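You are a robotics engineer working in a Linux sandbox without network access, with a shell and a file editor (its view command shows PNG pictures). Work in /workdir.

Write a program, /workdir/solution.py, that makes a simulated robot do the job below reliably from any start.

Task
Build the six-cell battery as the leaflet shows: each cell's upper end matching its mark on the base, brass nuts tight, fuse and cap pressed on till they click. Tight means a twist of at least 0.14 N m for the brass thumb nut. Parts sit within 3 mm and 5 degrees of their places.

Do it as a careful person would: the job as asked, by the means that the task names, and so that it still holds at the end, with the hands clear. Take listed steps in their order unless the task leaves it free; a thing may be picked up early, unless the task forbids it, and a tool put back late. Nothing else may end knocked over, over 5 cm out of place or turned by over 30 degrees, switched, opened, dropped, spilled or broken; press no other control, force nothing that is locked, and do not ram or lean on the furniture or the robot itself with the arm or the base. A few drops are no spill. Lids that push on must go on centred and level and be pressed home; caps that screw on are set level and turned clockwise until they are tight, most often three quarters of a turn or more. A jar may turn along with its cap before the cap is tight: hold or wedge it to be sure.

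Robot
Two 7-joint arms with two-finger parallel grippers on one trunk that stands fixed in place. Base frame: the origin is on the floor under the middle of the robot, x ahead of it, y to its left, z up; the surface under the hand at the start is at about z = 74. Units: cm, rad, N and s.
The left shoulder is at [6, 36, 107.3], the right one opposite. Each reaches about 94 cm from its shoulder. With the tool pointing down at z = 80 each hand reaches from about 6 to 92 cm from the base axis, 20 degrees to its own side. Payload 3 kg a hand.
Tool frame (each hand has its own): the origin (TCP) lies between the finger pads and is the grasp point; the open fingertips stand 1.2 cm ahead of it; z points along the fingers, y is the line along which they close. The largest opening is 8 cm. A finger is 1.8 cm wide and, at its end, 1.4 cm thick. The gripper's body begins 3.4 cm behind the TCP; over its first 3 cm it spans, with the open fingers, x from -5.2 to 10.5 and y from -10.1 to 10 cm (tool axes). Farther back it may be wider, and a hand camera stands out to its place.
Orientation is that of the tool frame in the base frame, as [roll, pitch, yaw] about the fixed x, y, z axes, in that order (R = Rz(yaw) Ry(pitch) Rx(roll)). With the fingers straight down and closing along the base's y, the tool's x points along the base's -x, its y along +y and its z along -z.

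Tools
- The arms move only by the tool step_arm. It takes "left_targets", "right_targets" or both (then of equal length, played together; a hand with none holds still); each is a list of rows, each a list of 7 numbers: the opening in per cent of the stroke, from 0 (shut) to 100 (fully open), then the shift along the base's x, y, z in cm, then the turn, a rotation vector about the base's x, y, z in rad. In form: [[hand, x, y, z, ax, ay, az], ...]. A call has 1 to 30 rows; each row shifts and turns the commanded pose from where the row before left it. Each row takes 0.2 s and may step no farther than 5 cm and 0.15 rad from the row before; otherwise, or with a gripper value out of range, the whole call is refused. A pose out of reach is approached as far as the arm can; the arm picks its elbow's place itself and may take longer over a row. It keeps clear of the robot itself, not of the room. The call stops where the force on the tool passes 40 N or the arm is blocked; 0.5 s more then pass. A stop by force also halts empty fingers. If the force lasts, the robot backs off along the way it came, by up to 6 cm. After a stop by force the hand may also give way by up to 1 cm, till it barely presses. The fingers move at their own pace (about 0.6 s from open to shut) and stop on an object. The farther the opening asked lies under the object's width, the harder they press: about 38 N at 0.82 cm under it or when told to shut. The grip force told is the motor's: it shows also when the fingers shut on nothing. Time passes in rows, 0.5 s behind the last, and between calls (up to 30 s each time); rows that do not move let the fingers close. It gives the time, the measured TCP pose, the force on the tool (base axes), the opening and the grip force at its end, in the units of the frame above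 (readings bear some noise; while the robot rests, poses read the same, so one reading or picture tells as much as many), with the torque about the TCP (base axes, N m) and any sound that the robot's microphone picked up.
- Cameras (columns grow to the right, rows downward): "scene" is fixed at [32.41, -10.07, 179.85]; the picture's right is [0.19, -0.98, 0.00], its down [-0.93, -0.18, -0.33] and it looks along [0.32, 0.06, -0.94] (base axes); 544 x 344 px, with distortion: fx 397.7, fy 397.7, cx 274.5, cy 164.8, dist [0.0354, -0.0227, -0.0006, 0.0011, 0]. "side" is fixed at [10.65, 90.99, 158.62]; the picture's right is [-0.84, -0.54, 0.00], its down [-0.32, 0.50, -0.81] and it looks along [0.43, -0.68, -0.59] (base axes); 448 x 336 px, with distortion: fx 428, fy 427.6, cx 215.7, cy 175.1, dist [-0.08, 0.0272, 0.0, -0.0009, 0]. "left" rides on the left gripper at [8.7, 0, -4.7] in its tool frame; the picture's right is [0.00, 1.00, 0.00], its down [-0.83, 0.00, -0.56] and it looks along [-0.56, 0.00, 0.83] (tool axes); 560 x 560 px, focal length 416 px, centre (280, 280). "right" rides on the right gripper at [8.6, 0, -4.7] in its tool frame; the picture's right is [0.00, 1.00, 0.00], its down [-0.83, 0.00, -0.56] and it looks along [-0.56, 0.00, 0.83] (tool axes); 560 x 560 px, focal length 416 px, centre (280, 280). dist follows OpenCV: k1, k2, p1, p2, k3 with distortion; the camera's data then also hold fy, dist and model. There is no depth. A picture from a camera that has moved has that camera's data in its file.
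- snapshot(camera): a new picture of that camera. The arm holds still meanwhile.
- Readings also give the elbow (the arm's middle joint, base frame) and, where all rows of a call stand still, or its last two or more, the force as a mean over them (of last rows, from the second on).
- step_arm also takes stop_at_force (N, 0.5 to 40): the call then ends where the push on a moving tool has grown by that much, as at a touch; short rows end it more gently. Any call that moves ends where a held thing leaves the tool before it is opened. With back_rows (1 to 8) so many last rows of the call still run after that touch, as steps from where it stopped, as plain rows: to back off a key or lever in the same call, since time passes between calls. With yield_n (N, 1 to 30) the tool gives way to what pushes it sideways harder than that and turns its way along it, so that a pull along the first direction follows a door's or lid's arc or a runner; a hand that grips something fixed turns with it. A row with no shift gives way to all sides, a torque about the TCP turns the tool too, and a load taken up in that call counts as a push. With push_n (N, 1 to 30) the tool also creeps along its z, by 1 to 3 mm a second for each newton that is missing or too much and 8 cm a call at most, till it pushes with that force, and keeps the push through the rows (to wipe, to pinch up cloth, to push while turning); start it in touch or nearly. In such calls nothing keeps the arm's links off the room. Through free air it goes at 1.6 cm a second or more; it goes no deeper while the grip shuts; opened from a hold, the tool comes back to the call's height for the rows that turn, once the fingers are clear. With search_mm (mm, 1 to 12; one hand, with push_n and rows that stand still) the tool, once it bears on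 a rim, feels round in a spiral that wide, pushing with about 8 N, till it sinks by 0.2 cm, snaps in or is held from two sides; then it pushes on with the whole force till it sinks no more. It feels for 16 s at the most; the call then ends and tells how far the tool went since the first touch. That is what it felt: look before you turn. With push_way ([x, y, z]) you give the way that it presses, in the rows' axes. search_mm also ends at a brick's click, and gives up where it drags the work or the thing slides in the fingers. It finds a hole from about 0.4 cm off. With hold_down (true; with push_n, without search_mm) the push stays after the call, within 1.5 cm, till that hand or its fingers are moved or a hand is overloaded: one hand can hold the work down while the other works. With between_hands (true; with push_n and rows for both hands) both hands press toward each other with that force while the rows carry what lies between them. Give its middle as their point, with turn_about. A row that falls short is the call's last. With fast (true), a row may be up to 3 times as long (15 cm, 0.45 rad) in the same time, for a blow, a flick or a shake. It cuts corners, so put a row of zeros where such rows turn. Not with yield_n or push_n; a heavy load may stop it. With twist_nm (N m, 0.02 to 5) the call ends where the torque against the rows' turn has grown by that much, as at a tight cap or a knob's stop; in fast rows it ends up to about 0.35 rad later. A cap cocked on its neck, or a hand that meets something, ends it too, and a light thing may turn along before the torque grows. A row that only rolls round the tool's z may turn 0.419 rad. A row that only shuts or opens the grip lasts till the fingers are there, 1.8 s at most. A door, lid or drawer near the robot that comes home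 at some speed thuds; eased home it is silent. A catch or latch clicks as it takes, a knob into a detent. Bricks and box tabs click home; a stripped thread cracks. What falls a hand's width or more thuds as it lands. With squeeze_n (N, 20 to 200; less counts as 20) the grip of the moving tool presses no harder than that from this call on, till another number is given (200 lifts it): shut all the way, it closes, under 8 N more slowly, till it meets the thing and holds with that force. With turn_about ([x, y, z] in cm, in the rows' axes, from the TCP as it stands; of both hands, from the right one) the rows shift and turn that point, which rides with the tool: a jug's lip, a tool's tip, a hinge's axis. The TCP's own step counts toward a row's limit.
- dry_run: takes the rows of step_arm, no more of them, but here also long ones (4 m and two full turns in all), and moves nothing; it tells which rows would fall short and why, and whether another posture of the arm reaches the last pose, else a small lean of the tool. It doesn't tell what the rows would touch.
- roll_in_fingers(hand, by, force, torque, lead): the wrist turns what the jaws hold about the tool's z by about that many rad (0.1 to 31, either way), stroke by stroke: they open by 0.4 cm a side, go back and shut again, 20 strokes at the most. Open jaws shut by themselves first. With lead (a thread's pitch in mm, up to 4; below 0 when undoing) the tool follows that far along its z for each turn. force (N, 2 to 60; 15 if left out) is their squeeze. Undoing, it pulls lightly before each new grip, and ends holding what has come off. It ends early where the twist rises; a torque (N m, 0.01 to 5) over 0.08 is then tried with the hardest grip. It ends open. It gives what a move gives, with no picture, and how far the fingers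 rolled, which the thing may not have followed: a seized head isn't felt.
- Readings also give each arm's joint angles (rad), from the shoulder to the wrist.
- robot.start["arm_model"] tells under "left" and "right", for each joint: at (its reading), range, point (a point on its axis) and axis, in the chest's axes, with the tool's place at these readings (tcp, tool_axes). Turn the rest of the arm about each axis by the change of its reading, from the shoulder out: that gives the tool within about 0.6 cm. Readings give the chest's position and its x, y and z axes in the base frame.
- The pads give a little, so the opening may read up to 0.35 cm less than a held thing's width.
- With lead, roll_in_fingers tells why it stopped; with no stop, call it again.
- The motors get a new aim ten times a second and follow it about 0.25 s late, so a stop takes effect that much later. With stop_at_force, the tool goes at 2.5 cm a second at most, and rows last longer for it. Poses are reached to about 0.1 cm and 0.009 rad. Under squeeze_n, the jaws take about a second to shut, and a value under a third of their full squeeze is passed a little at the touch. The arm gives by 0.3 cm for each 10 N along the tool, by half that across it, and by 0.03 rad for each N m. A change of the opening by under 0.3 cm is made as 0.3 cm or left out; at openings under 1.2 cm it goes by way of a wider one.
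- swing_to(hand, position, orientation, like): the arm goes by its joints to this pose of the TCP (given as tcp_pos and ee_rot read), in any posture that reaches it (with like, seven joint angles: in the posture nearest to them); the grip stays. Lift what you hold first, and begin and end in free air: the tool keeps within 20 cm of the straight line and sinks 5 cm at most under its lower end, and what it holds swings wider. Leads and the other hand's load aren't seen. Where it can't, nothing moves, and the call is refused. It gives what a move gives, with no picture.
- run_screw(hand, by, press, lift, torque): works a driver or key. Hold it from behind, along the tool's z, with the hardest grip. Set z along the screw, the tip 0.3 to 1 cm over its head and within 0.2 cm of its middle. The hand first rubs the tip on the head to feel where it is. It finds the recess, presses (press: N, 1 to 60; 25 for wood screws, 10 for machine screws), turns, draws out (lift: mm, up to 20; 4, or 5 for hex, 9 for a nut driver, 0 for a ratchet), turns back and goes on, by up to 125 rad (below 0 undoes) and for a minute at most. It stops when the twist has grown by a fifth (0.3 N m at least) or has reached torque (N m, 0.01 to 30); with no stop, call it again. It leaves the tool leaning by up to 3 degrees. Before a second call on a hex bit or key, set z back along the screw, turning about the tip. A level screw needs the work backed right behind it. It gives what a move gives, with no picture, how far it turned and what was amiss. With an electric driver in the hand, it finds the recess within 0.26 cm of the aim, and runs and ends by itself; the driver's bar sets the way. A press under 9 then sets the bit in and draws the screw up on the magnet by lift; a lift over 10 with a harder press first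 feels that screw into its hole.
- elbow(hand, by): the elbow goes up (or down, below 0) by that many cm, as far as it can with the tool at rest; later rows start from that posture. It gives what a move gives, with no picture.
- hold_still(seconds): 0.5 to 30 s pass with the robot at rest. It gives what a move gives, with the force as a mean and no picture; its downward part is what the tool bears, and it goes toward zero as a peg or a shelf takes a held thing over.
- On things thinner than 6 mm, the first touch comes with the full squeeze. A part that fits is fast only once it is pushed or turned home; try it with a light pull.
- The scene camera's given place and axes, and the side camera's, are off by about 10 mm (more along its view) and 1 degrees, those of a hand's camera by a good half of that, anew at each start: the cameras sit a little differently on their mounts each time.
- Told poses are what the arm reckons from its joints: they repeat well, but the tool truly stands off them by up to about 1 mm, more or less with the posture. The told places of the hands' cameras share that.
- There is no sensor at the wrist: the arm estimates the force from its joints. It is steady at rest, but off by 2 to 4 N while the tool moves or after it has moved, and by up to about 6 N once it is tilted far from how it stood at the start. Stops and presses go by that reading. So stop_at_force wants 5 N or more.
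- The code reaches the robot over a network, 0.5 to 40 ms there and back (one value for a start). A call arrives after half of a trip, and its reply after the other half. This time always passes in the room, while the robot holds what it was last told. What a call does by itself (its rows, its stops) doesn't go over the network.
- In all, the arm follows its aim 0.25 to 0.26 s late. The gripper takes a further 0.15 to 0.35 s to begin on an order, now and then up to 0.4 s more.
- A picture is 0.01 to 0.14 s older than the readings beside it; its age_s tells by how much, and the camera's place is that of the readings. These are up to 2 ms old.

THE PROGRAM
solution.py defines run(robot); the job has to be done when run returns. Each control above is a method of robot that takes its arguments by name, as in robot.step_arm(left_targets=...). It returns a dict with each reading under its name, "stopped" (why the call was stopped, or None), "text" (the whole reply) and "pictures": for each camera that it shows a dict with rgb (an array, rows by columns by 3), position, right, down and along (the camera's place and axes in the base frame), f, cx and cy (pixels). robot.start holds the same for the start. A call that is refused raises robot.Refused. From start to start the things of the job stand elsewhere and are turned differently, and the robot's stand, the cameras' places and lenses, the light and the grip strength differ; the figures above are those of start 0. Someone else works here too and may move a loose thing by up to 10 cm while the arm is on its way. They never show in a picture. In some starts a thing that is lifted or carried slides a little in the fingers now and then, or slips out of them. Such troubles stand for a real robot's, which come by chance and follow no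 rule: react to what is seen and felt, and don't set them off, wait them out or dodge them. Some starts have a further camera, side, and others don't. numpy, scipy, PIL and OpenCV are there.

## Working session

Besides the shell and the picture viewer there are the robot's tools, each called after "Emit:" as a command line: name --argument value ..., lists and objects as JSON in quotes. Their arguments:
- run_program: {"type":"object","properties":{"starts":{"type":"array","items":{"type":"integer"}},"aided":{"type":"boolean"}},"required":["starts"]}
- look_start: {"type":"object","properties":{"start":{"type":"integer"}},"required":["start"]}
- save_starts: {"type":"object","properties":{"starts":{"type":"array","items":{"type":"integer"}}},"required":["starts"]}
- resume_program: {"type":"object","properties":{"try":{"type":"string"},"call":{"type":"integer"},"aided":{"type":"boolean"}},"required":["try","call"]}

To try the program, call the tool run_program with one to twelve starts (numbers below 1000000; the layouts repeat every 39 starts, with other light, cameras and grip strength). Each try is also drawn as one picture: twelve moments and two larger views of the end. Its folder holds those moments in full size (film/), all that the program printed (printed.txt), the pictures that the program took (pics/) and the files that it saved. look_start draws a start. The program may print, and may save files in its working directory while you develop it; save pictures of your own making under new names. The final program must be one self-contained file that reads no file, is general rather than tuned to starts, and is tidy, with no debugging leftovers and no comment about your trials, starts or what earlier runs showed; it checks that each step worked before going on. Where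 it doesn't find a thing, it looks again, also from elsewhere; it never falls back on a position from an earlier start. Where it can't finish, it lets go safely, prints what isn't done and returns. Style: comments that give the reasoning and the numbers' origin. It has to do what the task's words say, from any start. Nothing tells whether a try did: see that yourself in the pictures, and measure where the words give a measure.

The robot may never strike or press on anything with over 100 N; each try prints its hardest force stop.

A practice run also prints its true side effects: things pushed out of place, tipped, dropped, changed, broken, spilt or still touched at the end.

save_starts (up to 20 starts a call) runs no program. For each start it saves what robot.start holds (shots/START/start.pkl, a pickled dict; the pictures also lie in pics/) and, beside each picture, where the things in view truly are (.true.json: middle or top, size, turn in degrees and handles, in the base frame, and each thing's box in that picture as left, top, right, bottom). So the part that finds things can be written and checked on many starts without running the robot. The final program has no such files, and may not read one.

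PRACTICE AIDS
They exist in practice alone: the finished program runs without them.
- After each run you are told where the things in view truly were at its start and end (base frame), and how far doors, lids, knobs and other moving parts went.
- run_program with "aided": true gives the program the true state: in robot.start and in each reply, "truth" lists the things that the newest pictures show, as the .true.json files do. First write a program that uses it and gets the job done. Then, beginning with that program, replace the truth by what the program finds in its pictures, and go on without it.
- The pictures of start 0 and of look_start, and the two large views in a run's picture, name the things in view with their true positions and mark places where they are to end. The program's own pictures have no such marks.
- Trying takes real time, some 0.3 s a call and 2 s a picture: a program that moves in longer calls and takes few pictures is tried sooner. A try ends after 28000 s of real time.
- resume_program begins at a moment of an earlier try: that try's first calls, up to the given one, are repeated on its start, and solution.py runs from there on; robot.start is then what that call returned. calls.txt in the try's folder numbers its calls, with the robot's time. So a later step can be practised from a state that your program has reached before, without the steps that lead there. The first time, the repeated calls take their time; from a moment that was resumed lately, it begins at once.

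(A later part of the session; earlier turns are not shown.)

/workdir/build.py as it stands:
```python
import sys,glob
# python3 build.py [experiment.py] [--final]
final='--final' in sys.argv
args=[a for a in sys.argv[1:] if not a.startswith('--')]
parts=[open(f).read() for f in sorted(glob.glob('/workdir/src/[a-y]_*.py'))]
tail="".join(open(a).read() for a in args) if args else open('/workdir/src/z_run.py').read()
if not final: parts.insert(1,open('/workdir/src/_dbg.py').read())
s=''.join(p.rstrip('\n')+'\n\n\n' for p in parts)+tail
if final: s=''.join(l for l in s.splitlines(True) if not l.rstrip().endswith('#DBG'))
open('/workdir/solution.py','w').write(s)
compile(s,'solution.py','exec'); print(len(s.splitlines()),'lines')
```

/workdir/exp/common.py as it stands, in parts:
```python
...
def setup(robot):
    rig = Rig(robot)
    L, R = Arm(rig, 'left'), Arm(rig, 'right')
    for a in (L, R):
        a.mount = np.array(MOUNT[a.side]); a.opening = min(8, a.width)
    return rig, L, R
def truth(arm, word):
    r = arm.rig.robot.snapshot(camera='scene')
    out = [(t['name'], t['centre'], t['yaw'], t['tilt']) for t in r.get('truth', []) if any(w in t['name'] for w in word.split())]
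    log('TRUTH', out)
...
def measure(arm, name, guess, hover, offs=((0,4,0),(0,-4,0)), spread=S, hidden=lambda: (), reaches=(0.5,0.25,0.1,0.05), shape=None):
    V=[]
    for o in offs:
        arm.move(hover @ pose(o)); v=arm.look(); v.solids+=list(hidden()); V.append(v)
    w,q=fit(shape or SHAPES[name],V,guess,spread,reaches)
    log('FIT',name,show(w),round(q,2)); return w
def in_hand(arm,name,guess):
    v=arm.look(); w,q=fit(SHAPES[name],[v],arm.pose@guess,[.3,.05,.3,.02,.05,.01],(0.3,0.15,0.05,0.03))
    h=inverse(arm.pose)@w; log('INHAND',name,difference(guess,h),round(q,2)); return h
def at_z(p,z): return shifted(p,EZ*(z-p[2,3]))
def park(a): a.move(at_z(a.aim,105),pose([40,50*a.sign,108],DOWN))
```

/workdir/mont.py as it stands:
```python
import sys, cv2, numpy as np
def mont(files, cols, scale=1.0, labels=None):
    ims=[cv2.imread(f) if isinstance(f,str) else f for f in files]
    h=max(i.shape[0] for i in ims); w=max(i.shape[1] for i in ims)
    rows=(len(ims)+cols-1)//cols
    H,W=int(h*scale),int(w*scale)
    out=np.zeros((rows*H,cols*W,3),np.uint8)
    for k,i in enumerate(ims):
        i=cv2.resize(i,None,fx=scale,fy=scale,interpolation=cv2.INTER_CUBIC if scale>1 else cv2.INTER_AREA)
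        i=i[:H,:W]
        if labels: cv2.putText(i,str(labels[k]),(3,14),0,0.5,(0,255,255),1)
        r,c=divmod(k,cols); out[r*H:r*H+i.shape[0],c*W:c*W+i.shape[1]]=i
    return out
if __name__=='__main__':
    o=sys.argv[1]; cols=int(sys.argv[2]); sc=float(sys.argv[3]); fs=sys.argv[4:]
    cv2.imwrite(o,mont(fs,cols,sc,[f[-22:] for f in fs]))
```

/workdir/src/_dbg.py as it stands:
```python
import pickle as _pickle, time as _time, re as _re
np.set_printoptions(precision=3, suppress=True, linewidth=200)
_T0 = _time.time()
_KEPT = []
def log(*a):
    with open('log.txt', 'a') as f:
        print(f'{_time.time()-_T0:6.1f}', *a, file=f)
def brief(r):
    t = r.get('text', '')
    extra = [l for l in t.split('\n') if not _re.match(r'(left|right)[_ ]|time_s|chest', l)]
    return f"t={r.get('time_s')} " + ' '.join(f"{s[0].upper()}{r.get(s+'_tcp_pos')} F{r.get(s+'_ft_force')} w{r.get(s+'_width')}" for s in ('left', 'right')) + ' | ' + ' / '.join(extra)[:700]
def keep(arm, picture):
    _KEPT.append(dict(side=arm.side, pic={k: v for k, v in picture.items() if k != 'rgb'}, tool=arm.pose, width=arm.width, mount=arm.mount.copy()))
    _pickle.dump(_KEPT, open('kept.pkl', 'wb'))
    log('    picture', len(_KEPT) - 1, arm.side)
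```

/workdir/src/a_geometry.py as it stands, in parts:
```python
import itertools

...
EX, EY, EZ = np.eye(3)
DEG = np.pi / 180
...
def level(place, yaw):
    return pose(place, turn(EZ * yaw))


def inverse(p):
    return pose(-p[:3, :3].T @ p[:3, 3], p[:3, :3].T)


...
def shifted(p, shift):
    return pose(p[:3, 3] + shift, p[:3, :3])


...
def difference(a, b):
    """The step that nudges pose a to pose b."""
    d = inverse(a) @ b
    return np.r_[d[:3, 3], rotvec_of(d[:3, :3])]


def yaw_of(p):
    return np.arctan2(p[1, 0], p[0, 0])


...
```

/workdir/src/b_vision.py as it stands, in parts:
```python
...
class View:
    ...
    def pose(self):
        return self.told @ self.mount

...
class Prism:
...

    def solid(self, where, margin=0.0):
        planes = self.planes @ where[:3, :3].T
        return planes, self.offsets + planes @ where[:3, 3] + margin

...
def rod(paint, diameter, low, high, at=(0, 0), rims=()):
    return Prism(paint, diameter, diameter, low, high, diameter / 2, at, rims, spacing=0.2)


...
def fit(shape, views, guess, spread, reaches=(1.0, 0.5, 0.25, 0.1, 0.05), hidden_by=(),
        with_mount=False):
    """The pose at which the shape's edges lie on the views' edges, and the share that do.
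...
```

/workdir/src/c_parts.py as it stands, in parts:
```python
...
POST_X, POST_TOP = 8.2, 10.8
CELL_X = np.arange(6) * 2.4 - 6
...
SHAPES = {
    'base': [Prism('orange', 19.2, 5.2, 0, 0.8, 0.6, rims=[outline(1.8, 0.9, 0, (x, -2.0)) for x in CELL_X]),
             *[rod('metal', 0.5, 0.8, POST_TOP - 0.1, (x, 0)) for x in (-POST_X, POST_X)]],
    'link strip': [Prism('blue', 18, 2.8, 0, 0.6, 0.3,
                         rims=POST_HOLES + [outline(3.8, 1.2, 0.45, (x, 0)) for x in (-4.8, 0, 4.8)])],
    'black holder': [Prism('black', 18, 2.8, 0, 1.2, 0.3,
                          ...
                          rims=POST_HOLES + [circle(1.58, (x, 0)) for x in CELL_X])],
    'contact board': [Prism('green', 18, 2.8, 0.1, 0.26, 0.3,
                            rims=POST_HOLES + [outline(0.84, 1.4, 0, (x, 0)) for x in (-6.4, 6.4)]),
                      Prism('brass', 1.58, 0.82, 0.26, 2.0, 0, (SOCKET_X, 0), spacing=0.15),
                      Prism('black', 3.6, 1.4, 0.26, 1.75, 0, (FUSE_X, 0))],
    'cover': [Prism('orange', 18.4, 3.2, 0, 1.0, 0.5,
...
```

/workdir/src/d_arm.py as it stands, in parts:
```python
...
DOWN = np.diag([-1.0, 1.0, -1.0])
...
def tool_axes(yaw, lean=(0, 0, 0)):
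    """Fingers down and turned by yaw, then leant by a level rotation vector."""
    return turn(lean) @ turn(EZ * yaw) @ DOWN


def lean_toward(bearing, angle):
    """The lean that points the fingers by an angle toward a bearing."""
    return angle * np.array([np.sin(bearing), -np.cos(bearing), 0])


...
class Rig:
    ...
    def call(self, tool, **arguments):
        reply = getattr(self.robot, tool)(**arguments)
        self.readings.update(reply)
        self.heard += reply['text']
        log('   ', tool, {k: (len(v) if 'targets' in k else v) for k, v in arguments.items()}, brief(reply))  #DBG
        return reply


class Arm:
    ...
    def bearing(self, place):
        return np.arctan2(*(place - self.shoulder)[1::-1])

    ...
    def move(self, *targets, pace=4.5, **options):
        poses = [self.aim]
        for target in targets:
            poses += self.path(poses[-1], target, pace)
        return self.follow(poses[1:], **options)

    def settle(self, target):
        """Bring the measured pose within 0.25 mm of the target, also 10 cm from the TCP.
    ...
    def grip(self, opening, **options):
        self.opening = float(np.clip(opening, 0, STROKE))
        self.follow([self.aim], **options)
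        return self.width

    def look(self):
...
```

View /workdir/tmp/a.png

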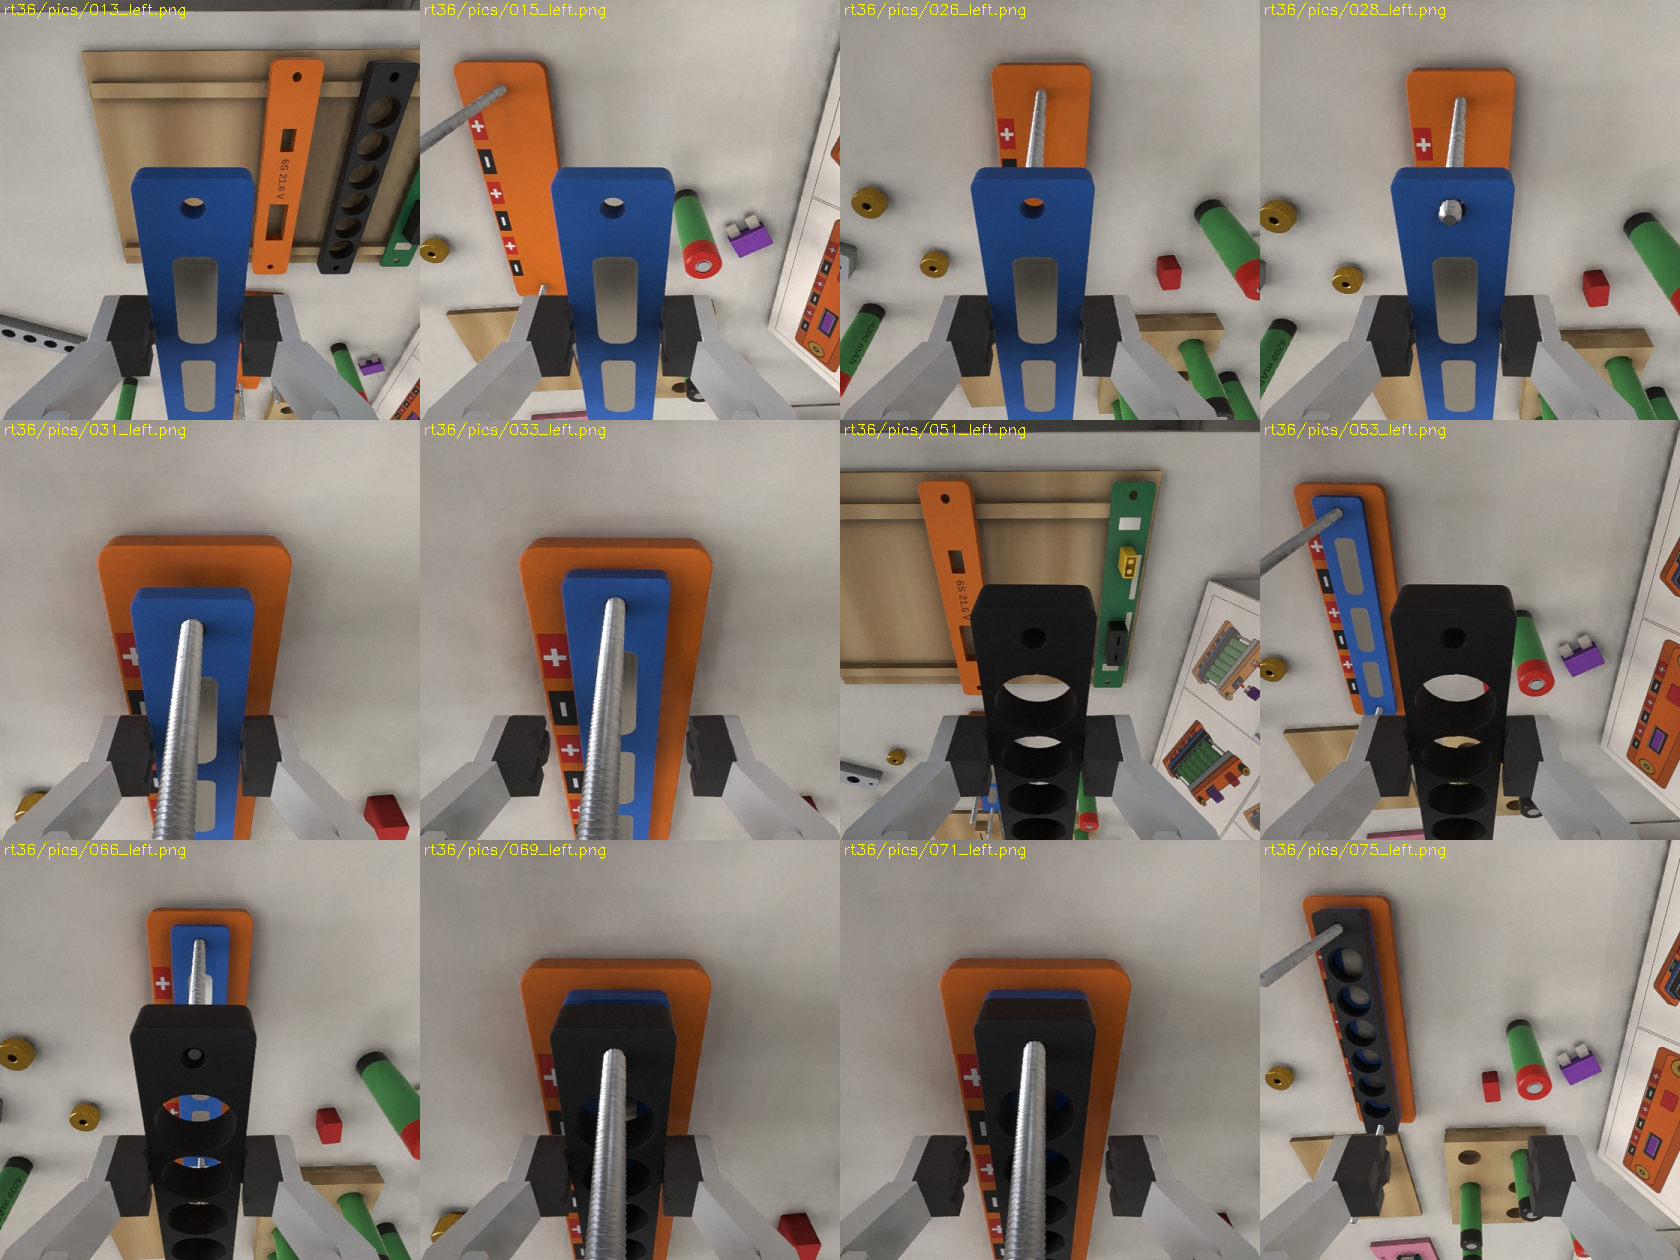

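```bash
cd /workdir && python3 - <<'E'
s=open('src/b_vision.py').read()
s=s.replace("""    def solid(self, where""","""    def moved(self, x, z):
        other = copy.copy(self)
        other.low, other.high = self.low + z, self.high + z
        other.points, other.corners = self.points + (x, 0), self.corners + (x, 0)
        other.rims = [(points + (x, 0), normals) for points, normals in self.rims]
        other.offsets = self.offsets + self.planes @ (x, 0, z)
        return other

    def solid(self, where""")
open('src/b_vision.py','w').write(s)
s=open('src/a_geometry.py').read()
s=s.replace("import itertools","import copy\nimport itertools")
open('src/a_geometry.py','w').write(s)
s=open('src/c_parts.py').read()
s=s.replace("19.2, 5.2, 0, 0.8, 0.6","19.2, 5.2, 0.2, 1.0, 0.6").replace("rod('metal', 0.5, 0.8, POST_TOP","rod('metal', 0.5, 1.0, POST_TOP")
open('src/c_parts.py','w').write(s)
E
cat >> exp/common.py <<'E'
def mv(name,x,z): return [p.moved(x,z) for p in SHAPES[name]]
E
cat > exp/e2.py <<'E'
def run(robot):
    rig,L,R=setup(robot)
    base=level([62.4,-1.2,74.0],-95*DEG)
    stack=SHAPES['base']+mv('link strip',0,1.0)+mv('black holder',0,1.6)
    cells=[('plus cell',[46.2,-10.5,74],20,0),('minus cell',[68.6,-20.6,74.6],90,0),('plus cell',[73.9,-2.3,74],0,8),('minus cell',[68.4,-25.8,74.6],90,0),('plus cell',[79.9,-24.5,74],90,0),('minus cell',[74.1,-15.7,74.6],90,0)]
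    for k,(name,c,yaw,lean) in enumerate(cells):
        w=level(c,0)
        G=pose([0,0,6.4],tool_axes(yaw*DEG,lean_toward(R.bearing(np.array(c)),lean*DEG)))
        R.opening=5
        w=measure(R,name,w,at_z(w@G,91),spread=[.5,.5,.5,.01,.01,.01])
        w=level(w[:3,3],0)
        R.move(shifted(w@G,3*EZ)); R.move(w@G,stop_at_force=6)
        R.grip(0)
        R.move(shifted(R.aim,3.5*EZ),pace=1); R.move(at_z(R.aim,94))
        v=R.look(); h,q=fit(SHAPES[name],[v],R.pose@inverse(G),[.2,.05,.3,.02,.08,.001],(0.3,0.15,0.05,0.03))
        held=inverse(R.pose)@h; log('INHAND',difference(inverse(G),held),q)
        # spin about the cell's axis so that the tool's x lies along the row
        spin=yaw_of(inverse(held)@pose(axes=DOWN)); held=held@level([0,0,0],spin+np.pi)
        hover=base@pose([CELL_X[k],0,11.5])@inverse(held)
        base=measure(R,'base',base,hover,((0,6,0),(0,-6,0)),hidden=lambda:[p.solid(R.pose@held,.05) for p in SHAPES[name]],shape=stack)
        base=level(base[:3,3],yaw_of(base))
        R.move(base@pose([CELL_X[k],0,11.5])@inverse(held))
        R.move(base@pose([CELL_X[k],0,3.4])@inverse(held),pace=2)
        v=R.look(); h,q=fit(SHAPES[name],[v],R.pose@held,[.1,.05,.1,.01,.02,.001],(0.15,0.05,0.03))
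        v.solids+=[p.solid(h,.05) for p in SHAPES[name]]
        b2,q2=fit(stack,[v],base,[.1,.1,.05,.002,.002,.01],(.15,.05,.03))
        log('cell vs base',difference(base@pose([CELL_X[k],0,0]),R.pose@held),'seen',difference(b2@pose([CELL_X[k],0,0]),h),q,q2)
        ok=R.move(base@pose([CELL_X[k],0,1.55])@inverse(held),pace=.3,stop_at_force=6)
        log('OK',ok,difference(base@pose([CELL_X[k],0,0]),R.pose@held))
        R.grip(4.0); R.look()
        R.move(at_z(R.aim,91))
        truth(R,'base lithium')
        stack=stack+mv(name,CELL_X[k],1.6)
    park(R)
E
python3 build.py exp/common.py exp/e2.py; tail -2 runs/008_start36/calls.txt
```

```text
613 lines
67 68.3 s snapshot
68 72.1 s step_arm
```

Emit:
resume_program --try "008_start36" --call 68 --aided true

```text
start 36: the program ran to its end; ended at 197 s after 133 calls; force stops 0; side effects: none; picture: runs/009_start36/film.png
truly, at the start (base frame, cm): battery base middle [62.4, -1.3, 79.4], turned -95.0 degrees; link strip middle [57.1, 22.3, 75.7], turned -90.0 degrees; black cell holder middle [69.1, 22.4, 76.0], turned -90.0 degrees; grey cell holder middle [39.3, -0.4, 74.6], turned 153.0 degrees; contact board middle [75.1, 22.4, 76.4], turned -90.0 degrees; battery cover middle [63.1, 22.4, 75.9], turned -90.0 degrees; lithium cell middle [46.2, -10.5, 77.5], turned 89.0 degrees; lithium cell middle [68.6, -20.6, 78.1], turned -93.0 degrees; lithium cell middle [79.9, -24.5, 77.5], turned -46.0 degrees; lithium cell middle [74.1, -15.7, 78.1], turned -93.0 degrees; lithium cell middle [73.9, -2.3, 77.5], turned -17.0 degrees; lithium cell middle [68.4, -25.8, 78.1], turned -93.0 degrees; brass thumb nut middle [53.7, -4.9, 74.6], turned 130.0 degrees; brass thumb nut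 middle [51.0, 0.9, 74.6], turned -24.0 degrees; purple fuse middle [78.8, -5.7, 74.4], turned 29.0 degrees; red socket cap middle [71.4, -7.3, 74.8], turned 94.0 degrees
truly, at the end (base frame, cm): battery base middle [62.5, -1.2, 79.4], turned -95.0 degrees; link strip middle [62.5, -1.2, 75.3], turned -95.0 degrees; black cell holder middle [62.5, -1.2, 76.2], turned -95.0 degrees; grey cell holder middle [39.3, -0.4, 74.6], turned 153.0 degrees; contact board middle [75.1, 22.4, 76.4], turned -90.0 degrees; battery cover middle [63.1, 22.4, 75.9], turned -90.0 degrees; lithium cell middle [63.0, 4.8, 79.1], turned 153.0 degrees; lithium cell middle [62.8, 2.4, 79.1], turned -99.0 degrees; lithium cell middle [62.1, -4.8, 79.1], turned -51.0 degrees; lithium cell middle [61.9, -7.2, 79.1], turned -98.0 degrees; lithium cell middle [62.6, 0.0, 79.1], turned 96.0 degrees; lithium cell middle [62.4, -2.4, 79.1], turned -99.0 degrees; brass thumb nut middle [53.7, -4.9, 74.6], turned 130.0 degrees; brass thumb nut middle [51.0, 0.9, 74.6], turned -24.0 degrees; purple fuse middle [78.8, -5.7, 74.4], turned 29.0 degrees; red socket cap middle [71.4, -7.3, 74.8], turned 94.0 degrees
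```

```bash
cd /workdir && ./lg | grep -v picture | grep -E "^runs|FIT|INH|vs|OK|stopped|TRUTH|Err" | sed 's/lithium cell//g' | cut -c1-330
```

```text
runs/009_start36
  33.9 FIT plus cell [ 46.203 -10.291  74.124] rot [ 0.048 -0.126  0.   ] 0.59
  37.3 INHAND [-0.026  0.038  0.159 -0.01  -0.042 -0.   ] 0.36
  40.3 FIT base [62.451 -1.085 74.119] rot [  0.073  -0.319 -95.358] 0.68
  42.3 cell vs base [ 0.014  0.03   3.318 -0.001 -0.002  0.001] seen [ 0.013  0.133  3.433 -0.004  0.009 -0.   ] 0.43537414965986393 0.7382920110192838
  43.7     step_arm {'right_targets': 7, 'stop_at_force': 6} t=92.1 L[40.03, 49.98, 107.95] F[0.5, -0.2, 1.1] w4.45 R[63.23, 5.07, 83.12] F[1.5, 2.4, 1.2] w2.05 | stopped in row 5 (right hand): the force on the tool changed by as much as was asked; the commanded pose now lies on the row's line, as far along as the tool got
  43.7 OK False [ 0.047  0.003  2.768 -0.001 -0.002  0.001]
  45.9 TRUTH [('battery base', [62.5, -1.2, 79.4], -95.0, 0), ('', [63.0, 4.8, 79.1], 153.0, 0), ('', [68.6, -20.6, 78.1], -93.0, 180), ('', [79.9, -24.5, 77.5], -46.0, 0), ('', [74.1, -15.7, 78.1], -93.0, 180), ('', [73.9, -2.3, 77.5], -17.0, 0), ('', [68.4, -25.8, 78.1], -93.0, 180)]
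  47.9 FIT minus cell [ 68.719 -20.579  74.739] rot [-0.398 -0.497 -0.   ] 0.32
  51.7 INHAND [-0.099  0.056  0.078  0.018  0.005  0.   ] 0.4391891891891892
  54.8 FIT base [62.472 -1.035 74.016] rot [ -0.039  -0.101 -95.231] 0.63
  57.1 cell vs base [-0.048  0.056  3.422  0.001 -0.001 -0.005] seen [-0.032  0.015  3.459 -0.001  0.    -0.008] 0.4666666666666667 0.7216748768472906
  60.1     step_arm {'right_targets': 7, 'stop_at_force': 6} t=112.7 L[40.03, 49.97, 107.96] F[0.4, 0.0, 0.7] w4.45 R[62.96, 2.59, 82.19] F[-0.2, -0.2, 1.7] w2.05 | stopped in row 7 (right hand): the force on the tool changed by as much as was asked; the commanded pose now lies on the row's line, as far along as the tool got
  60.1 OK False [ 0.009  0.091  1.852  0.001 -0.001 -0.005]
  62.7 TRUTH [('battery base', [62.5, -1.2, 79.4], -95.0, 0), ('', [63.0, 4.8, 79.1], 153.0, 0), ('', [62.9, 2.4, 79.1], -99.0, 180), ('', [79.9, -24.5, 77.5], -46.0, 0), ('', [74.1, -15.7, 78.1], -93.0, 180), ('', [73.9, -2.3, 77.5], -17.0, 0), ('', [68.4, -25.8, 78.1], -93.0, 180)]
  65.0 FIT plus cell [73.898 -2.127 74.142] rot [ 0.038 -0.194 -0.   ] 0.53
  68.7 INHAND [ 0.011  0.013  0.031 -0.007 -0.005  0.   ] 0.1310344827586207
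  72.8 FIT base [62.493 -1.082 74.077] rot [ -0.328  -0.108 -95.248] 0.57
  75.0 cell vs base [-0.054 -0.09   3.415 -0.    -0.003  0.   ] seen [-0.02  -0.121  3.445  0.003 -0.011 -0.003] 0.11805555555555555 0.6734177215189874
  76.6     step_arm {'right_targets': 7, 'stop_at_force': 6} t=133.9 L[40.04, 49.96, 107.94] F[0.5, -0.1, 1.9] w4.45 R[62.6, 0.21, 83.27] F[0.1, 0.5, 0.4] w2.03 | stopped in row 4 (right hand): the force on the tool changed by as much as was asked; the commanded pose now lies on the row's line, as far along as the tool got
  76.6 OK False [-0.056 -0.07   2.825 -0.    -0.003  0.   ]
  79.7 TRUTH [('battery base', [62.5, -1.2, 79.4], -95.0, 0), ('', [63.0, 4.8, 79.1], 153.0, 0), ('', [62.8, 2.4, 79.1], -99.0, 180), ('', [79.9, -24.5, 77.5], -46.0, 0), ('', [74.1, -15.7, 78.1], -93.0, 180), ('', [62.6, 0.0, 79.1], 96.0, 0), ('', [68.4, -25.8, 78.1], -93.0, 180)]
  81.5 FIT minus cell [ 68.506 -25.704  74.763] rot [-0.07  -0.877 -0.   ] 0.37
  84.4 INHAND [-0.135  0.003  0.108  0.013  0.008  0.   ] 0.46
  87.0 FIT base [62.514 -1.093 74.142] rot [ -0.005   0.059 -95.369] 0.61
  88.9 cell vs base [ 0.035  0.008  3.405  0.002  0.003 -0.   ] seen [ 0.097  0.026  3.513 -0.     0.001 -0.001] 0.48322147651006714 0.7030651340996169
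  91.3 OK True [ 0.031  0.035  1.706  0.     0.003 -0.   ]
  94.1 TRUTH [('battery base', [62.5, -1.2, 79.4], -95.0, 0), ('', [63.0, 4.8, 79.1], 153.0, 0), ('', [62.8, 2.4, 79.1], -99.0, 180), ('', [79.9, -24.5, 77.5], -46.0, 0), ('', [74.1, -15.7, 78.1], -93.0, 180), ('', [62.6, 0.0, 79.1], 96.0, 0), ('', [62.4, -2.4, 79.1], -98.0, 180)]
  95.9 FIT plus cell [ 79.908 -24.432  74.212] rot [ 0.168 -0.149 -0.   ] 0.46
  99.2 INHAND [ 0.056 -0.013 -0.047 -0.006 -0.024  0.   ] 0.4966442953020134
 102.2 FIT base [62.528 -1.085 74.102] rot [ -0.016   0.036 -95.358] 0.58
 104.2 cell vs base [-0.026  0.001  3.551  0.003 -0.001  0.002] seen [-0.019  0.039  3.611  0.004  0.009  0.004] 0.2953020134228188 0.5127701375245579
 105.6 OK True [-0.015 -0.021  1.701  0.001 -0.001  0.002]
 107.7 TRUTH [('battery base', [62.5, -1.2, 79.4], -95.0, 0), ('', [63.0, 4.8, 79.1], 153.0, 0), ('', [62.8, 2.4, 79.1], -99.0, 180), ('', [62.2, -4.8, 79.1], -51.0, 0), ('', [74.1, -15.7, 78.1], -93.0, 180), ('', [62.6, 0.0, 79.1], 96.0, 0), ('', [62.4, -2.4, 79.1], -98.0, 180)]
 109.3 FIT minus cell [ 74.167 -15.692  74.813] rot [-0.415 -0.629 -0.   ] 0.35
 112.0 INHAND [ 0.082  0.095 -0.124 -0.014 -0.019  0.   ] 0.44755244755244755
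 114.6 FIT base [62.522 -1.119 74.114] rot [ -0.242  -0.102 -95.34 ] 0.57
 116.3 cell vs base [-0.013 -0.126  3.614 -0.     0.002  0.001] seen [ 0.048 -0.122  3.617 -0.004 -0.007  0.001] 0.3916083916083916 0.7090069284064665
 118.2 OK True [-0.01  -0.055  1.774 -0.     0.002  0.001]
 120.0 TRUTH [('battery base', [62.5, -1.2, 79.4], -95.0, 0), ('', [63.0, 4.8, 79.1], 153.0, 0), ('', [62.8, 2.4, 79.1], -99.0, 180), ('', [62.1, -4.8, 79.1], -51.0, 0), ('', [61.9, -7.2, 79.1], -98.0, 180), ('', [62.6, 0.0, 79.1], 96.0, 0), ('', [62.4, -2.4, 79.1], -99.0, 180)]
```

```bash
cd /workdir && cat > exp/e3.py <<'E'
def run(robot):
    rig,L,R=setup(robot)
    base=level([62.5,-1.2,74.0],-95*DEG)
    stack=SHAPES['base']+mv('link strip',0,1.0)+mv('black holder',0,1.6)
    for k in range(6): stack+=mv(['plus cell','minus cell'][k%2],CELL_X[k],1.6)
    for name,c,yaw,G,zb in (('grey holder',[39.3,-.4,74],153,pose([-4,0,1.6],tool_axes(np.pi*0)),7.6),('contact board',[75.1,22.4,75.4],-90,pose([3.2,0,1.7],tool_axes(0)),8.6),('cover',[63.1,22.4,75.4],-90,pose([-4,0,1.4],tool_axes(0)),8.8)):
        w=level(c,yaw*DEG)
        w=measure(L,name,w,at_z(w@G,91))
        w=level(w[:3,3],yaw_of(w))
        L.opening=4.8
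        L.move(shifted(w@G,3*EZ)); L.move(w@G,stop_at_force=6)
        L.grip(0)
        L.move(shifted(L.aim,2*EZ),pace=1); L.move(at_z(L.aim,93))
        held=in_hand(L,name,inverse(G))
        hover=base@pose([0,0,15])@inverse(held)
        base=measure(L,'base',base,hover,((0,7,0),(0,-7,0)),hidden=lambda:[p.solid(L.pose@held,.05) for p in SHAPES[name]],shape=stack)
        base=level(base[:3,3],yaw_of(base))
        L.settle(base@pose([0,0,11.2])@inverse(held))
        held=in_hand(L,name,held)
        log('part vs base',difference(base,L.pose@held))
        ok=L.move(base@pose([0,0,zb-1])@inverse(held),pace=.25,stop_at_force=7)
        L.look(); log('OK',ok,difference(base,L.pose@held))
        L.grip(4.8); L.look()
        L.move(at_z(L.aim,93))
        truth(L,'base grey board cover')
        w=measure(L,name,base@pose([0,0,zb]),at_z(L.aim,93),((0,7,0),(0,-7,0)))
        log('part vs base',difference(base,w))
        stack+=mv(name,0,difference(base,w)[2])
    park(L)
E
python3 build.py exp/common.py exp/e3.py; tail -1 runs/009_start36/calls.txt
```

```text
608 lines
201 197.3 s step_arm
```

Emit:
resume_program --try "009_start36" --call 201 --aided true

```text
start 36: the program ran to its end; ended at 288 s after 91 calls; force stops 0; side effects: none; picture: runs/010_start36/film.png
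truly, at the start (base frame, cm): battery base middle [62.4, -1.3, 79.4], turned -95.0 degrees; link strip middle [57.1, 22.3, 75.7], turned -90.0 degrees; black cell holder middle [69.1, 22.4, 76.0], turned -90.0 degrees; grey cell holder middle [39.3, -0.4, 74.6], turned 153.0 degrees; contact board middle [75.1, 22.4, 76.4], turned -90.0 degrees; battery cover middle [63.1, 22.4, 75.9], turned -90.0 degrees; lithium cell middle [46.2, -10.5, 77.5], turned 89.0 degrees; lithium cell middle [68.6, -20.6, 78.1], turned -93.0 degrees; lithium cell middle [79.9, -24.5, 77.5], turned -46.0 degrees; lithium cell middle [74.1, -15.7, 78.1], turned -93.0 degrees; lithium cell middle [73.9, -2.3, 77.5], turned -17.0 degrees; lithium cell middle [68.4, -25.8, 78.1], turned -93.0 degrees; brass thumb nut middle [53.7, -4.9, 74.6], turned 130.0 degrees; brass thumb nut middle [51.0, 0.9, 74.6], turned -24.0 degrees; purple fuse middle [78.8, -5.7, 74.4], turned 29.0 degrees; red socket cap middle [71.4, -7.3, 74.8], turned 94.0 degrees
truly, at the end (base frame, cm): battery base middle [62.5, -1.2, 79.4], turned -95.0 degrees; link strip middle [62.5, -1.2, 75.3], turned -95.0 degrees; black cell holder middle [62.5, -1.2, 76.2], turned -95.0 degrees; grey cell holder middle [62.5, -1.2, 82.2], turned -95.0 degrees; contact board middle [62.5, -1.2, 83.8], turned -95.0 degrees; battery cover middle [62.5, -1.2, 83.5], turned -95.0 degrees; lithium cell middle [63.0, 4.8, 79.1], turned 153.0 degrees; lithium cell middle [62.8, 2.4, 79.1], turned -99.0 degrees; lithium cell middle [62.1, -4.8, 79.1], turned -51.0 degrees; lithium cell middle [61.9, -7.2, 79.1], turned -98.0 degrees; lithium cell middle [62.6, 0.0, 79.1], turned 96.0 degrees; lithium cell middle [62.4, -2.4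, 79.1], turned -99.0 degrees; brass thumb nut middle [53.7, -4.9, 74.6], turned 130.0 degrees; brass thumb nut middle [51.0, 0.9, 74.6], turned -24.0 degrees; purple fuse middle [78.8, -5.7, 74.4], turned 29.0 degrees; red socket cap middle [71.4, -7.3, 74.8], turned 94.0 degrees
```

```bash
cd /workdir && ./lg | grep -v picture | grep -E "^runs|FIT|INH|vs|OK|stopped|TRUTH|Err|ound" | sed 's/lithium cell//g' | cut -c1-330;  d=$(ls -d runs/* | tail -1); ls $d/pics | wc -l; python3 mont.py tmp/a.png 5 0.6 $(ls $d/pics/*_left.png | grep -v 000_ | sort | tail -30 | sed -n '3p;6,9p;13p;16,19p;23p;26,29p')
```

```text
runs/010_start36
  66.7 FIT grey holder [39.409 -0.395 74.007] rot [ -0.155  -0.006 153.317] 0.81
  70.9 INHAND grey holder [0.135 0.017 0.026 0.001 0.001 0.012] 0.82
  76.6 FIT base [62.562 -1.173 74.075] rot [ -0.176  -0.005 -95.302] 0.56
  81.5 INHAND grey holder [ 0.026  0.113 -0.01  -0.005 -0.002 -0.003] 0.83
  81.5 part vs base [ 0.04   0.119 11.199 -0.003 -0.003 -0.003]
  89.0     step_arm {'left_targets': 18, 'stop_at_force': 7} t=225.5 L[62.85, 2.96, 83.19] F[-0.6, -2.5, 2.1] w2.77 R[39.9, -49.97, 108.21] F[1.1, 0.7, 0.9] w4.03 | stopped in row 17 (left hand): the force on the tool changed by as much as was asked; the commanded pose now lies on the row's line, as far along as the tool got
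  89.6 OK False [ 0.023 -0.005  7.544 -0.003 -0.004 -0.001]
  92.1 TRUTH [('battery base', [62.5, -1.2, 79.4], -95.0, 0), ('grey cell holder', [62.5, -1.2, 82.2], -95.0, 0), ('contact board', [75.1, 22.4, 76.4], -90.0, 0), ('battery cover', [63.1, 22.4, 75.9], -90.0, 0)]
  93.7 FIT grey holder [62.573 -1.147 81.603] rot [  0.995  -1.009 -95.597] 0.77
  93.7 part vs base [-0.027  0.008  7.528  0.022  0.001 -0.005]
  95.6 FIT contact board [75.175 22.433 75.315] rot [  0.231  -0.72  -89.96 ] 0.91
 100.5 INHAND contact board [ 0.104  0.021  0.007  0.014 -0.007  0.006] 0.73
 105.1 FIT base [62.573 -1.176 74.043] rot [  0.04   -0.161 -95.478] 0.65
 108.1 INHAND contact board [ 0.027  0.034 -0.004 -0.005  0.004  0.   ] 0.71
 108.1 part vs base [ 0.029  0.03  11.242 -0.004  0.004  0.002]
 113.7     step_arm {'left_targets': 15, 'stop_at_force': 7} t=249.7 L[62.24, -4.19, 84.43] F[-0.5, -0.3, 3.0] w1.39 R[39.9, -49.96, 108.22] F[0.6, 0.3, -0.5] w4.03 | stopped in row 12 (left hand): the force on the tool changed by as much as was asked; the commanded pose now lies on the row's line, as far along as the tool got
 114.2 OK False [-0.045  0.008  8.707  0.003  0.002  0.004]
 117.1 TRUTH [('battery base', [62.5, -1.2, 79.4], -95.0, 0), ('grey cell holder', [62.5, -1.2, 82.2], -95.0, 0), ('contact board', [62.5, -1.2, 83.8], -95.0, 0), ('battery cover', [63.1, 22.4, 75.9], -90.0, 0)]
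 119.1 FIT contact board [62.587 -1.137 82.721] rot [  0.116  -0.128 -95.399] 0.66
 119.1 part vs base [-0.041  0.01   8.678  0.003 -0.     0.001]
 120.8 FIT cover [63.144 22.418 75.422] rot [  1.095  -0.614 -89.944] 0.87
 124.7 INHAND cover [ 0.188  0.069 -0.117  0.004 -0.005 -0.001] 0.93
 128.2 FIT base [62.543 -1.126 74.055] rot [ -0.008   0.009 -95.491] 0.58
 132.7 INHAND cover [-0.028 -0.002 -0.01   0.005  0.001  0.001] 0.96
 132.7 part vs base [-0.028  0.008 11.216  0.004  0.002 -0.002]
 141.3     step_arm {'left_targets': 14, 'stop_at_force': 7} t=279.9 L[62.88, 2.96, 84.54] F[0.8, -0.3, 1.2] w3.15 R[39.89, -49.94, 108.23] F[0.8, 0.2, 1.1] w4.03 | stopped in row 13 (left hand): the force on the tool changed by as much as was asked; the commanded pose now lies on the row's line, as far along as the tool got
 142.0 OK False [0.055 0.004 8.94  0.004 0.001 0.   ]
 146.1 TRUTH [('battery base', [62.5, -1.2, 79.4], -95.0, 0), ('grey cell holder', [62.5, -1.2, 82.2], -95.0, 0), ('contact board', [62.5, -1.2, 83.8], -95.0, 0), ('battery cover', [62.5, -1.2, 83.5], -95.0, 0)]
 147.7 FIT cover [62.563 -1.177 83.077] rot [  0.278  -0.436 -95.601] 0.83
 147.7 part vs base [ 0.049  0.025  9.021  0.008 -0.001 -0.002]
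66
```

View /workdir/tmp/a.png

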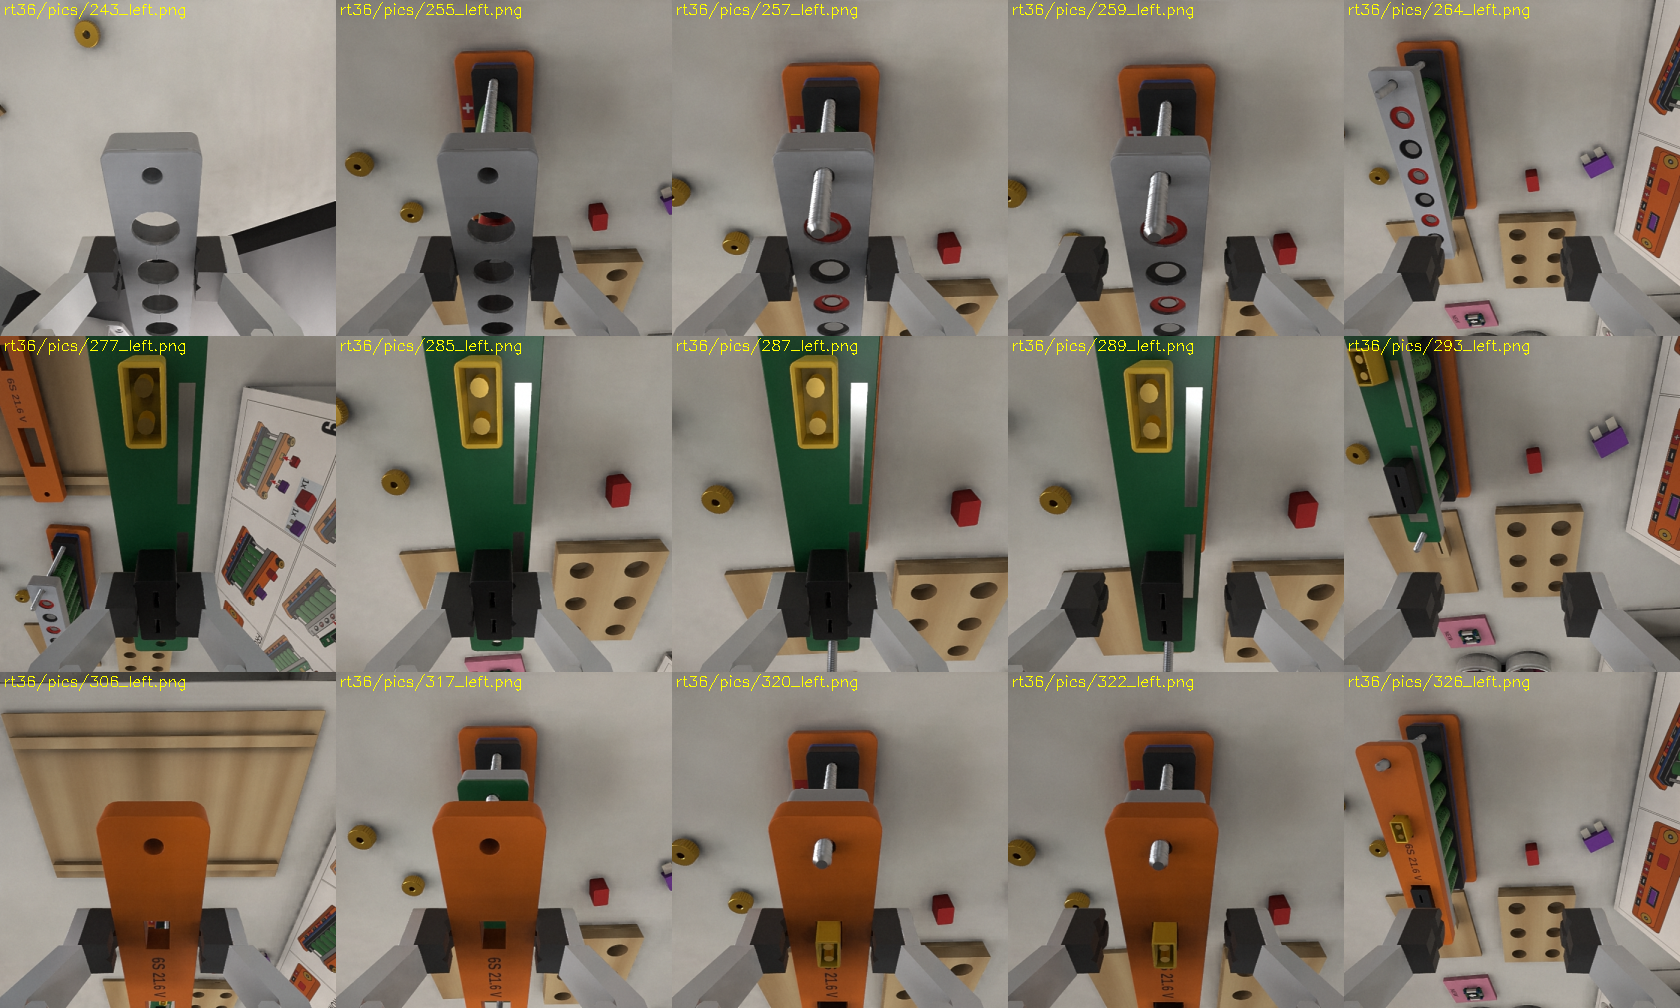

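```bash
cd /workdir && python3 - <<'E'
s=open('src/c_parts.py').read()
s=s.replace("18, 2.8, 0.1, 0.26, 0.3","18, 2.8, 0, 0.18, 0.3").replace("0.82, 0.26, 2.0","0.82, 0.18, 1.95").replace("1.4, 0.26, 1.75","1.4, 0.18, 1.7")
open('src/c_parts.py','w').write(s)
E
cat >> exp/common.py <<'E'
def full_stack():
    stack=SHAPES['base']+mv('link strip',0,1.0)+mv('black holder',0,1.6)
    for k in range(6): stack+=mv(['plus cell','minus cell'][k%2],CELL_X[k],1.6)
    return stack+mv('grey holder',0,7.6)+mv('contact board',0,8.8)+mv('cover',0,9.0)
E
cat > exp/e4.py <<'E'
def run(robot):
    rig,L,R=setup(robot)
    base=level([62.5,-1.2,74.0],-95.4*DEG); stack=full_stack()
    for c,x in (([53.7,-4.9,74],8.2),([51,.9,74],-8.2)):
        name='nut'
        w=level(c,0); G=pose([0,0,1.4],tool_axes(0))
        R.opening=4
        w=measure(R,name,w,at_z(w@G,91),spread=[.5,.5,.5,.02,.02,.01]); w=level(w[:3,3],0)
        G=pose([0,0,1.4],tool_axes(-5*DEG))
        R.move(at_z(w@G,91),shifted(w@G,3*EZ)); R.move(w@G,stop_at_force=6)
        R.grip(0)
        R.move(shifted(R.aim,2*EZ),pace=1); R.move(at_z(R.aim,93))
        held=in_hand(R,name,inverse(G))
        spin=yaw_of(inverse(held)@pose(axes=DOWN)); held=held@level([0,0,0],spin+np.pi/2)
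        hover=base@pose([x,0,14])@inverse(held)
        base=measure(R,'base',base,hover,((0,4,0),(0,-4,0)),hidden=lambda:[p.solid(R.pose@held,.05) for p in SHAPES[name]],shape=stack)
        base=level(base[:3,3],yaw_of(base))
        R.settle(base@pose([x,0,11.2])@inverse(held)); R.look()
        ok=R.move(base@pose([x,0,10.2])@inverse(held),pace=.15,stop_at_force=5)
        R.look(); log('OK',ok,difference(base@pose([x,0,0]),R.pose@held))
        for k in range(4):
            r=rig.call('roll_in_fingers',hand='right',by=31,force=15,torque=0.22,lead=0.8)
            log('TEXT',r['text'])
            R.look(); log('OK',difference(base@pose([x,0,0]),R.pose@held)); truth(R,'base nut')
            if r['stopped'] or 'twist' in r['text']: break
        R.aim=R.pose; R.opening=4
        R.move(at_z(R.aim,93))
        break
E
python3 build.py exp/common.py exp/e4.py; tail -1 runs/010_start36/calls.txt
```

```text
611 lines
292 288.2 s step_arm
```

Emit:
resume_program --try "010_start36" --call 292 --aided true

```text
start 36: the program ran to its end; ended at 497 s after 33 calls; force stops 0; side effects: none; picture: runs/011_start36/film.png
truly, at the start (base frame, cm): battery base middle [62.4, -1.3, 79.4], turned -95.0 degrees; link strip middle [57.1, 22.3, 75.7], turned -90.0 degrees; black cell holder middle [69.1, 22.4, 76.0], turned -90.0 degrees; grey cell holder middle [39.3, -0.4, 74.6], turned 153.0 degrees; contact board middle [75.1, 22.4, 76.4], turned -90.0 degrees; battery cover middle [63.1, 22.4, 75.9], turned -90.0 degrees; lithium cell middle [46.2, -10.5, 77.5], turned 89.0 degrees; lithium cell middle [68.6, -20.6, 78.1], turned -93.0 degrees; lithium cell middle [79.9, -24.5, 77.5], turned -46.0 degrees; lithium cell middle [74.1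, -15.7, 78.1], turned -93.0 degrees; lithium cell middle [73.9, -2.3, 77.5], turned -17.0 degrees; lithium cell middle [68.4, -25.8, 78.1], turned -93.0 degrees; brass thumb nut middle [53.7, -4.9, 74.6], turned 130.0 degrees; brass thumb nut middle [51.0, 0.9, 74.6], turned -24.0 degrees; purple fuse middle [78.8, -5.7, 74.4], turned 29.0 degrees; red socket cap middle [71.4, -7.3, 74.8], turned 94.0 degrees
truly, at the end (base frame, cm): battery base middle [62.4, -1.4, 79.4], turned -96.0 degrees; link strip middle [62.4, -1.4, 75.3], turned -96.0 degrees; black cell holder middle [62.4, -1.4, 76.2], turned -96.0 degrees; grey cell holder middle [62.4, -1.4, 82.7], turned -95.0 degrees; contact board middle [62.4, -1.5, 84.3], turned -95.0 degrees; battery cover middle [62.4, -1.5, 84.0], turned -95.0 degrees; lithium cell middle [63.0, 4.6, 79.1], turned 153.0 degrees; lithium cell middle [62.8, 2.2, 79.1], turned -99.0 degrees; lithium cell middle [62.1, -5.0, 79.1], turned -51.0 degrees; lithium cell middle [61.8, -7.4, 79.1], turned -99.0 degrees; lithium cell middle [62.6, -0.2, 79.1], turned 95.0 degrees; lithium cell middle [62.3, -2.6, 79.1], turned -99.0 degrees; brass thumb nut middle [61.6, -9.6, 84.6], turned -126.0 degrees; brass thumb nut middle [51.0, 0.9, 74.6], turned -24.0 degrees; purple fuse middle [78.8, -5.7, 74.4], turned 29.0 degrees; red socket cap middle [71.4, -7.3, 74.8], turned 94.0 degrees
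```

```bash
cd /workdir && ./lg | grep -v picture | grep -E "^runs|FIT|INH|vs|OK|stopped|TRUTH|Err|ound|roll" | sed 's/lithium cell//g' | cut -c1-630;  d=$(ls -d runs/* | tail -1); python3 mont.py tmp/a.png 4 0.75 $(ls $d/pics/*_right.png | grep -v 000_ | sort | tail -8)
```

```text
runs/011_start36
  67.3 FIT nut [53.702 -4.712 73.981] rot [ 0.266  1.149 -0.001] 0.61
  70.7 INHAND nut [ 0.489  0.032 -0.077  0.003  0.009 -0.   ] 0.56
  76.3 FIT base [62.581 -1.125 74.11 ] rot [  0.394  -0.429 -95.456] 0.64
  83.2 OK True [-0.062 -0.07  10.584  0.006  0.004  0.001]
 189.0     roll_in_fingers {'hand': 'right', 'by': 31, 'force': 15, 'torque': 0.22, 'lead': 0.8} t=376.7 L[39.97, 49.98, 108.02] F[1.9, 0.6, 0.7] w4.75 R[61.82, -9.44, 85.65] F[0.7, 1.6, -0.6] w3.1 | fingers rolled: 20.595 / strokes: 7
fingers rolled: 20.595
 189.7 OK [ 0.634  0.015 10.061  0.011  0.008  1.383]
 190.0 TRUTH [('battery base', [62.5, -1.3, 79.4], -95.0, 0), ('brass thumb nut', [61.8, -9.5, 84.9], -150.0, 0), ('brass thumb nut', [51.0, 0.9, 74.6], -24.0, 0)]
 287.7     roll_in_fingers {'hand': 'right', 'by': 31, 'force': 15, 'torque': 0.22, 'lead': 0.8} t=436.4 L[39.97, 49.98, 108.02] F[1.4, -1.2, 0.6] w4.75 R[61.7, -9.5, 85.52] F[1.8, 0.3, 0.1] w3.1 | fingers rolled: 15.708 / strokes: 6
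fingers rolled: 15.708
 288.3 OK [ 0.701 -0.092  9.93   0.016  0.008  1.385]
 288.7 TRUTH [('battery base', [62.5, -1.4, 79.4], -95.0, 0), ('brass thumb nut', [61.7, -9.5, 84.7], 30.0, 0), ('brass thumb nut', [51.0, 0.9, 74.6], -24.0, 0)]
 386.9     roll_in_fingers {'hand': 'right', 'by': 31, 'force': 15, 'torque': 0.22, 'lead': 0.8} t=495.6 L[39.97, 49.97, 108.02] F[1.8, -0.3, 1.6] w4.75 R[61.63, -9.54, 85.45] F[0.8, 0.7, 1.2] w3.1 | fingers rolled: 10.559 / strokes: 6 / stopped: the twist at the wrist rose to the torque asked for
fingers rolled: 10.559
stopped: the twist at the wrist rose to the torque asked for
 387.6 OK [ 0.114  0.312  9.86  -0.01  -0.023 -2.991]
 388.0 TRUTH [('battery base', [62.4, -1.4, 79.4], -96.0, 0), ('brass thumb nut', [61.6, -9.6, 84.6], -126.0, 0), ('brass thumb nut', [51.0, 0.9, 74.6], -24.0, 0)]
```

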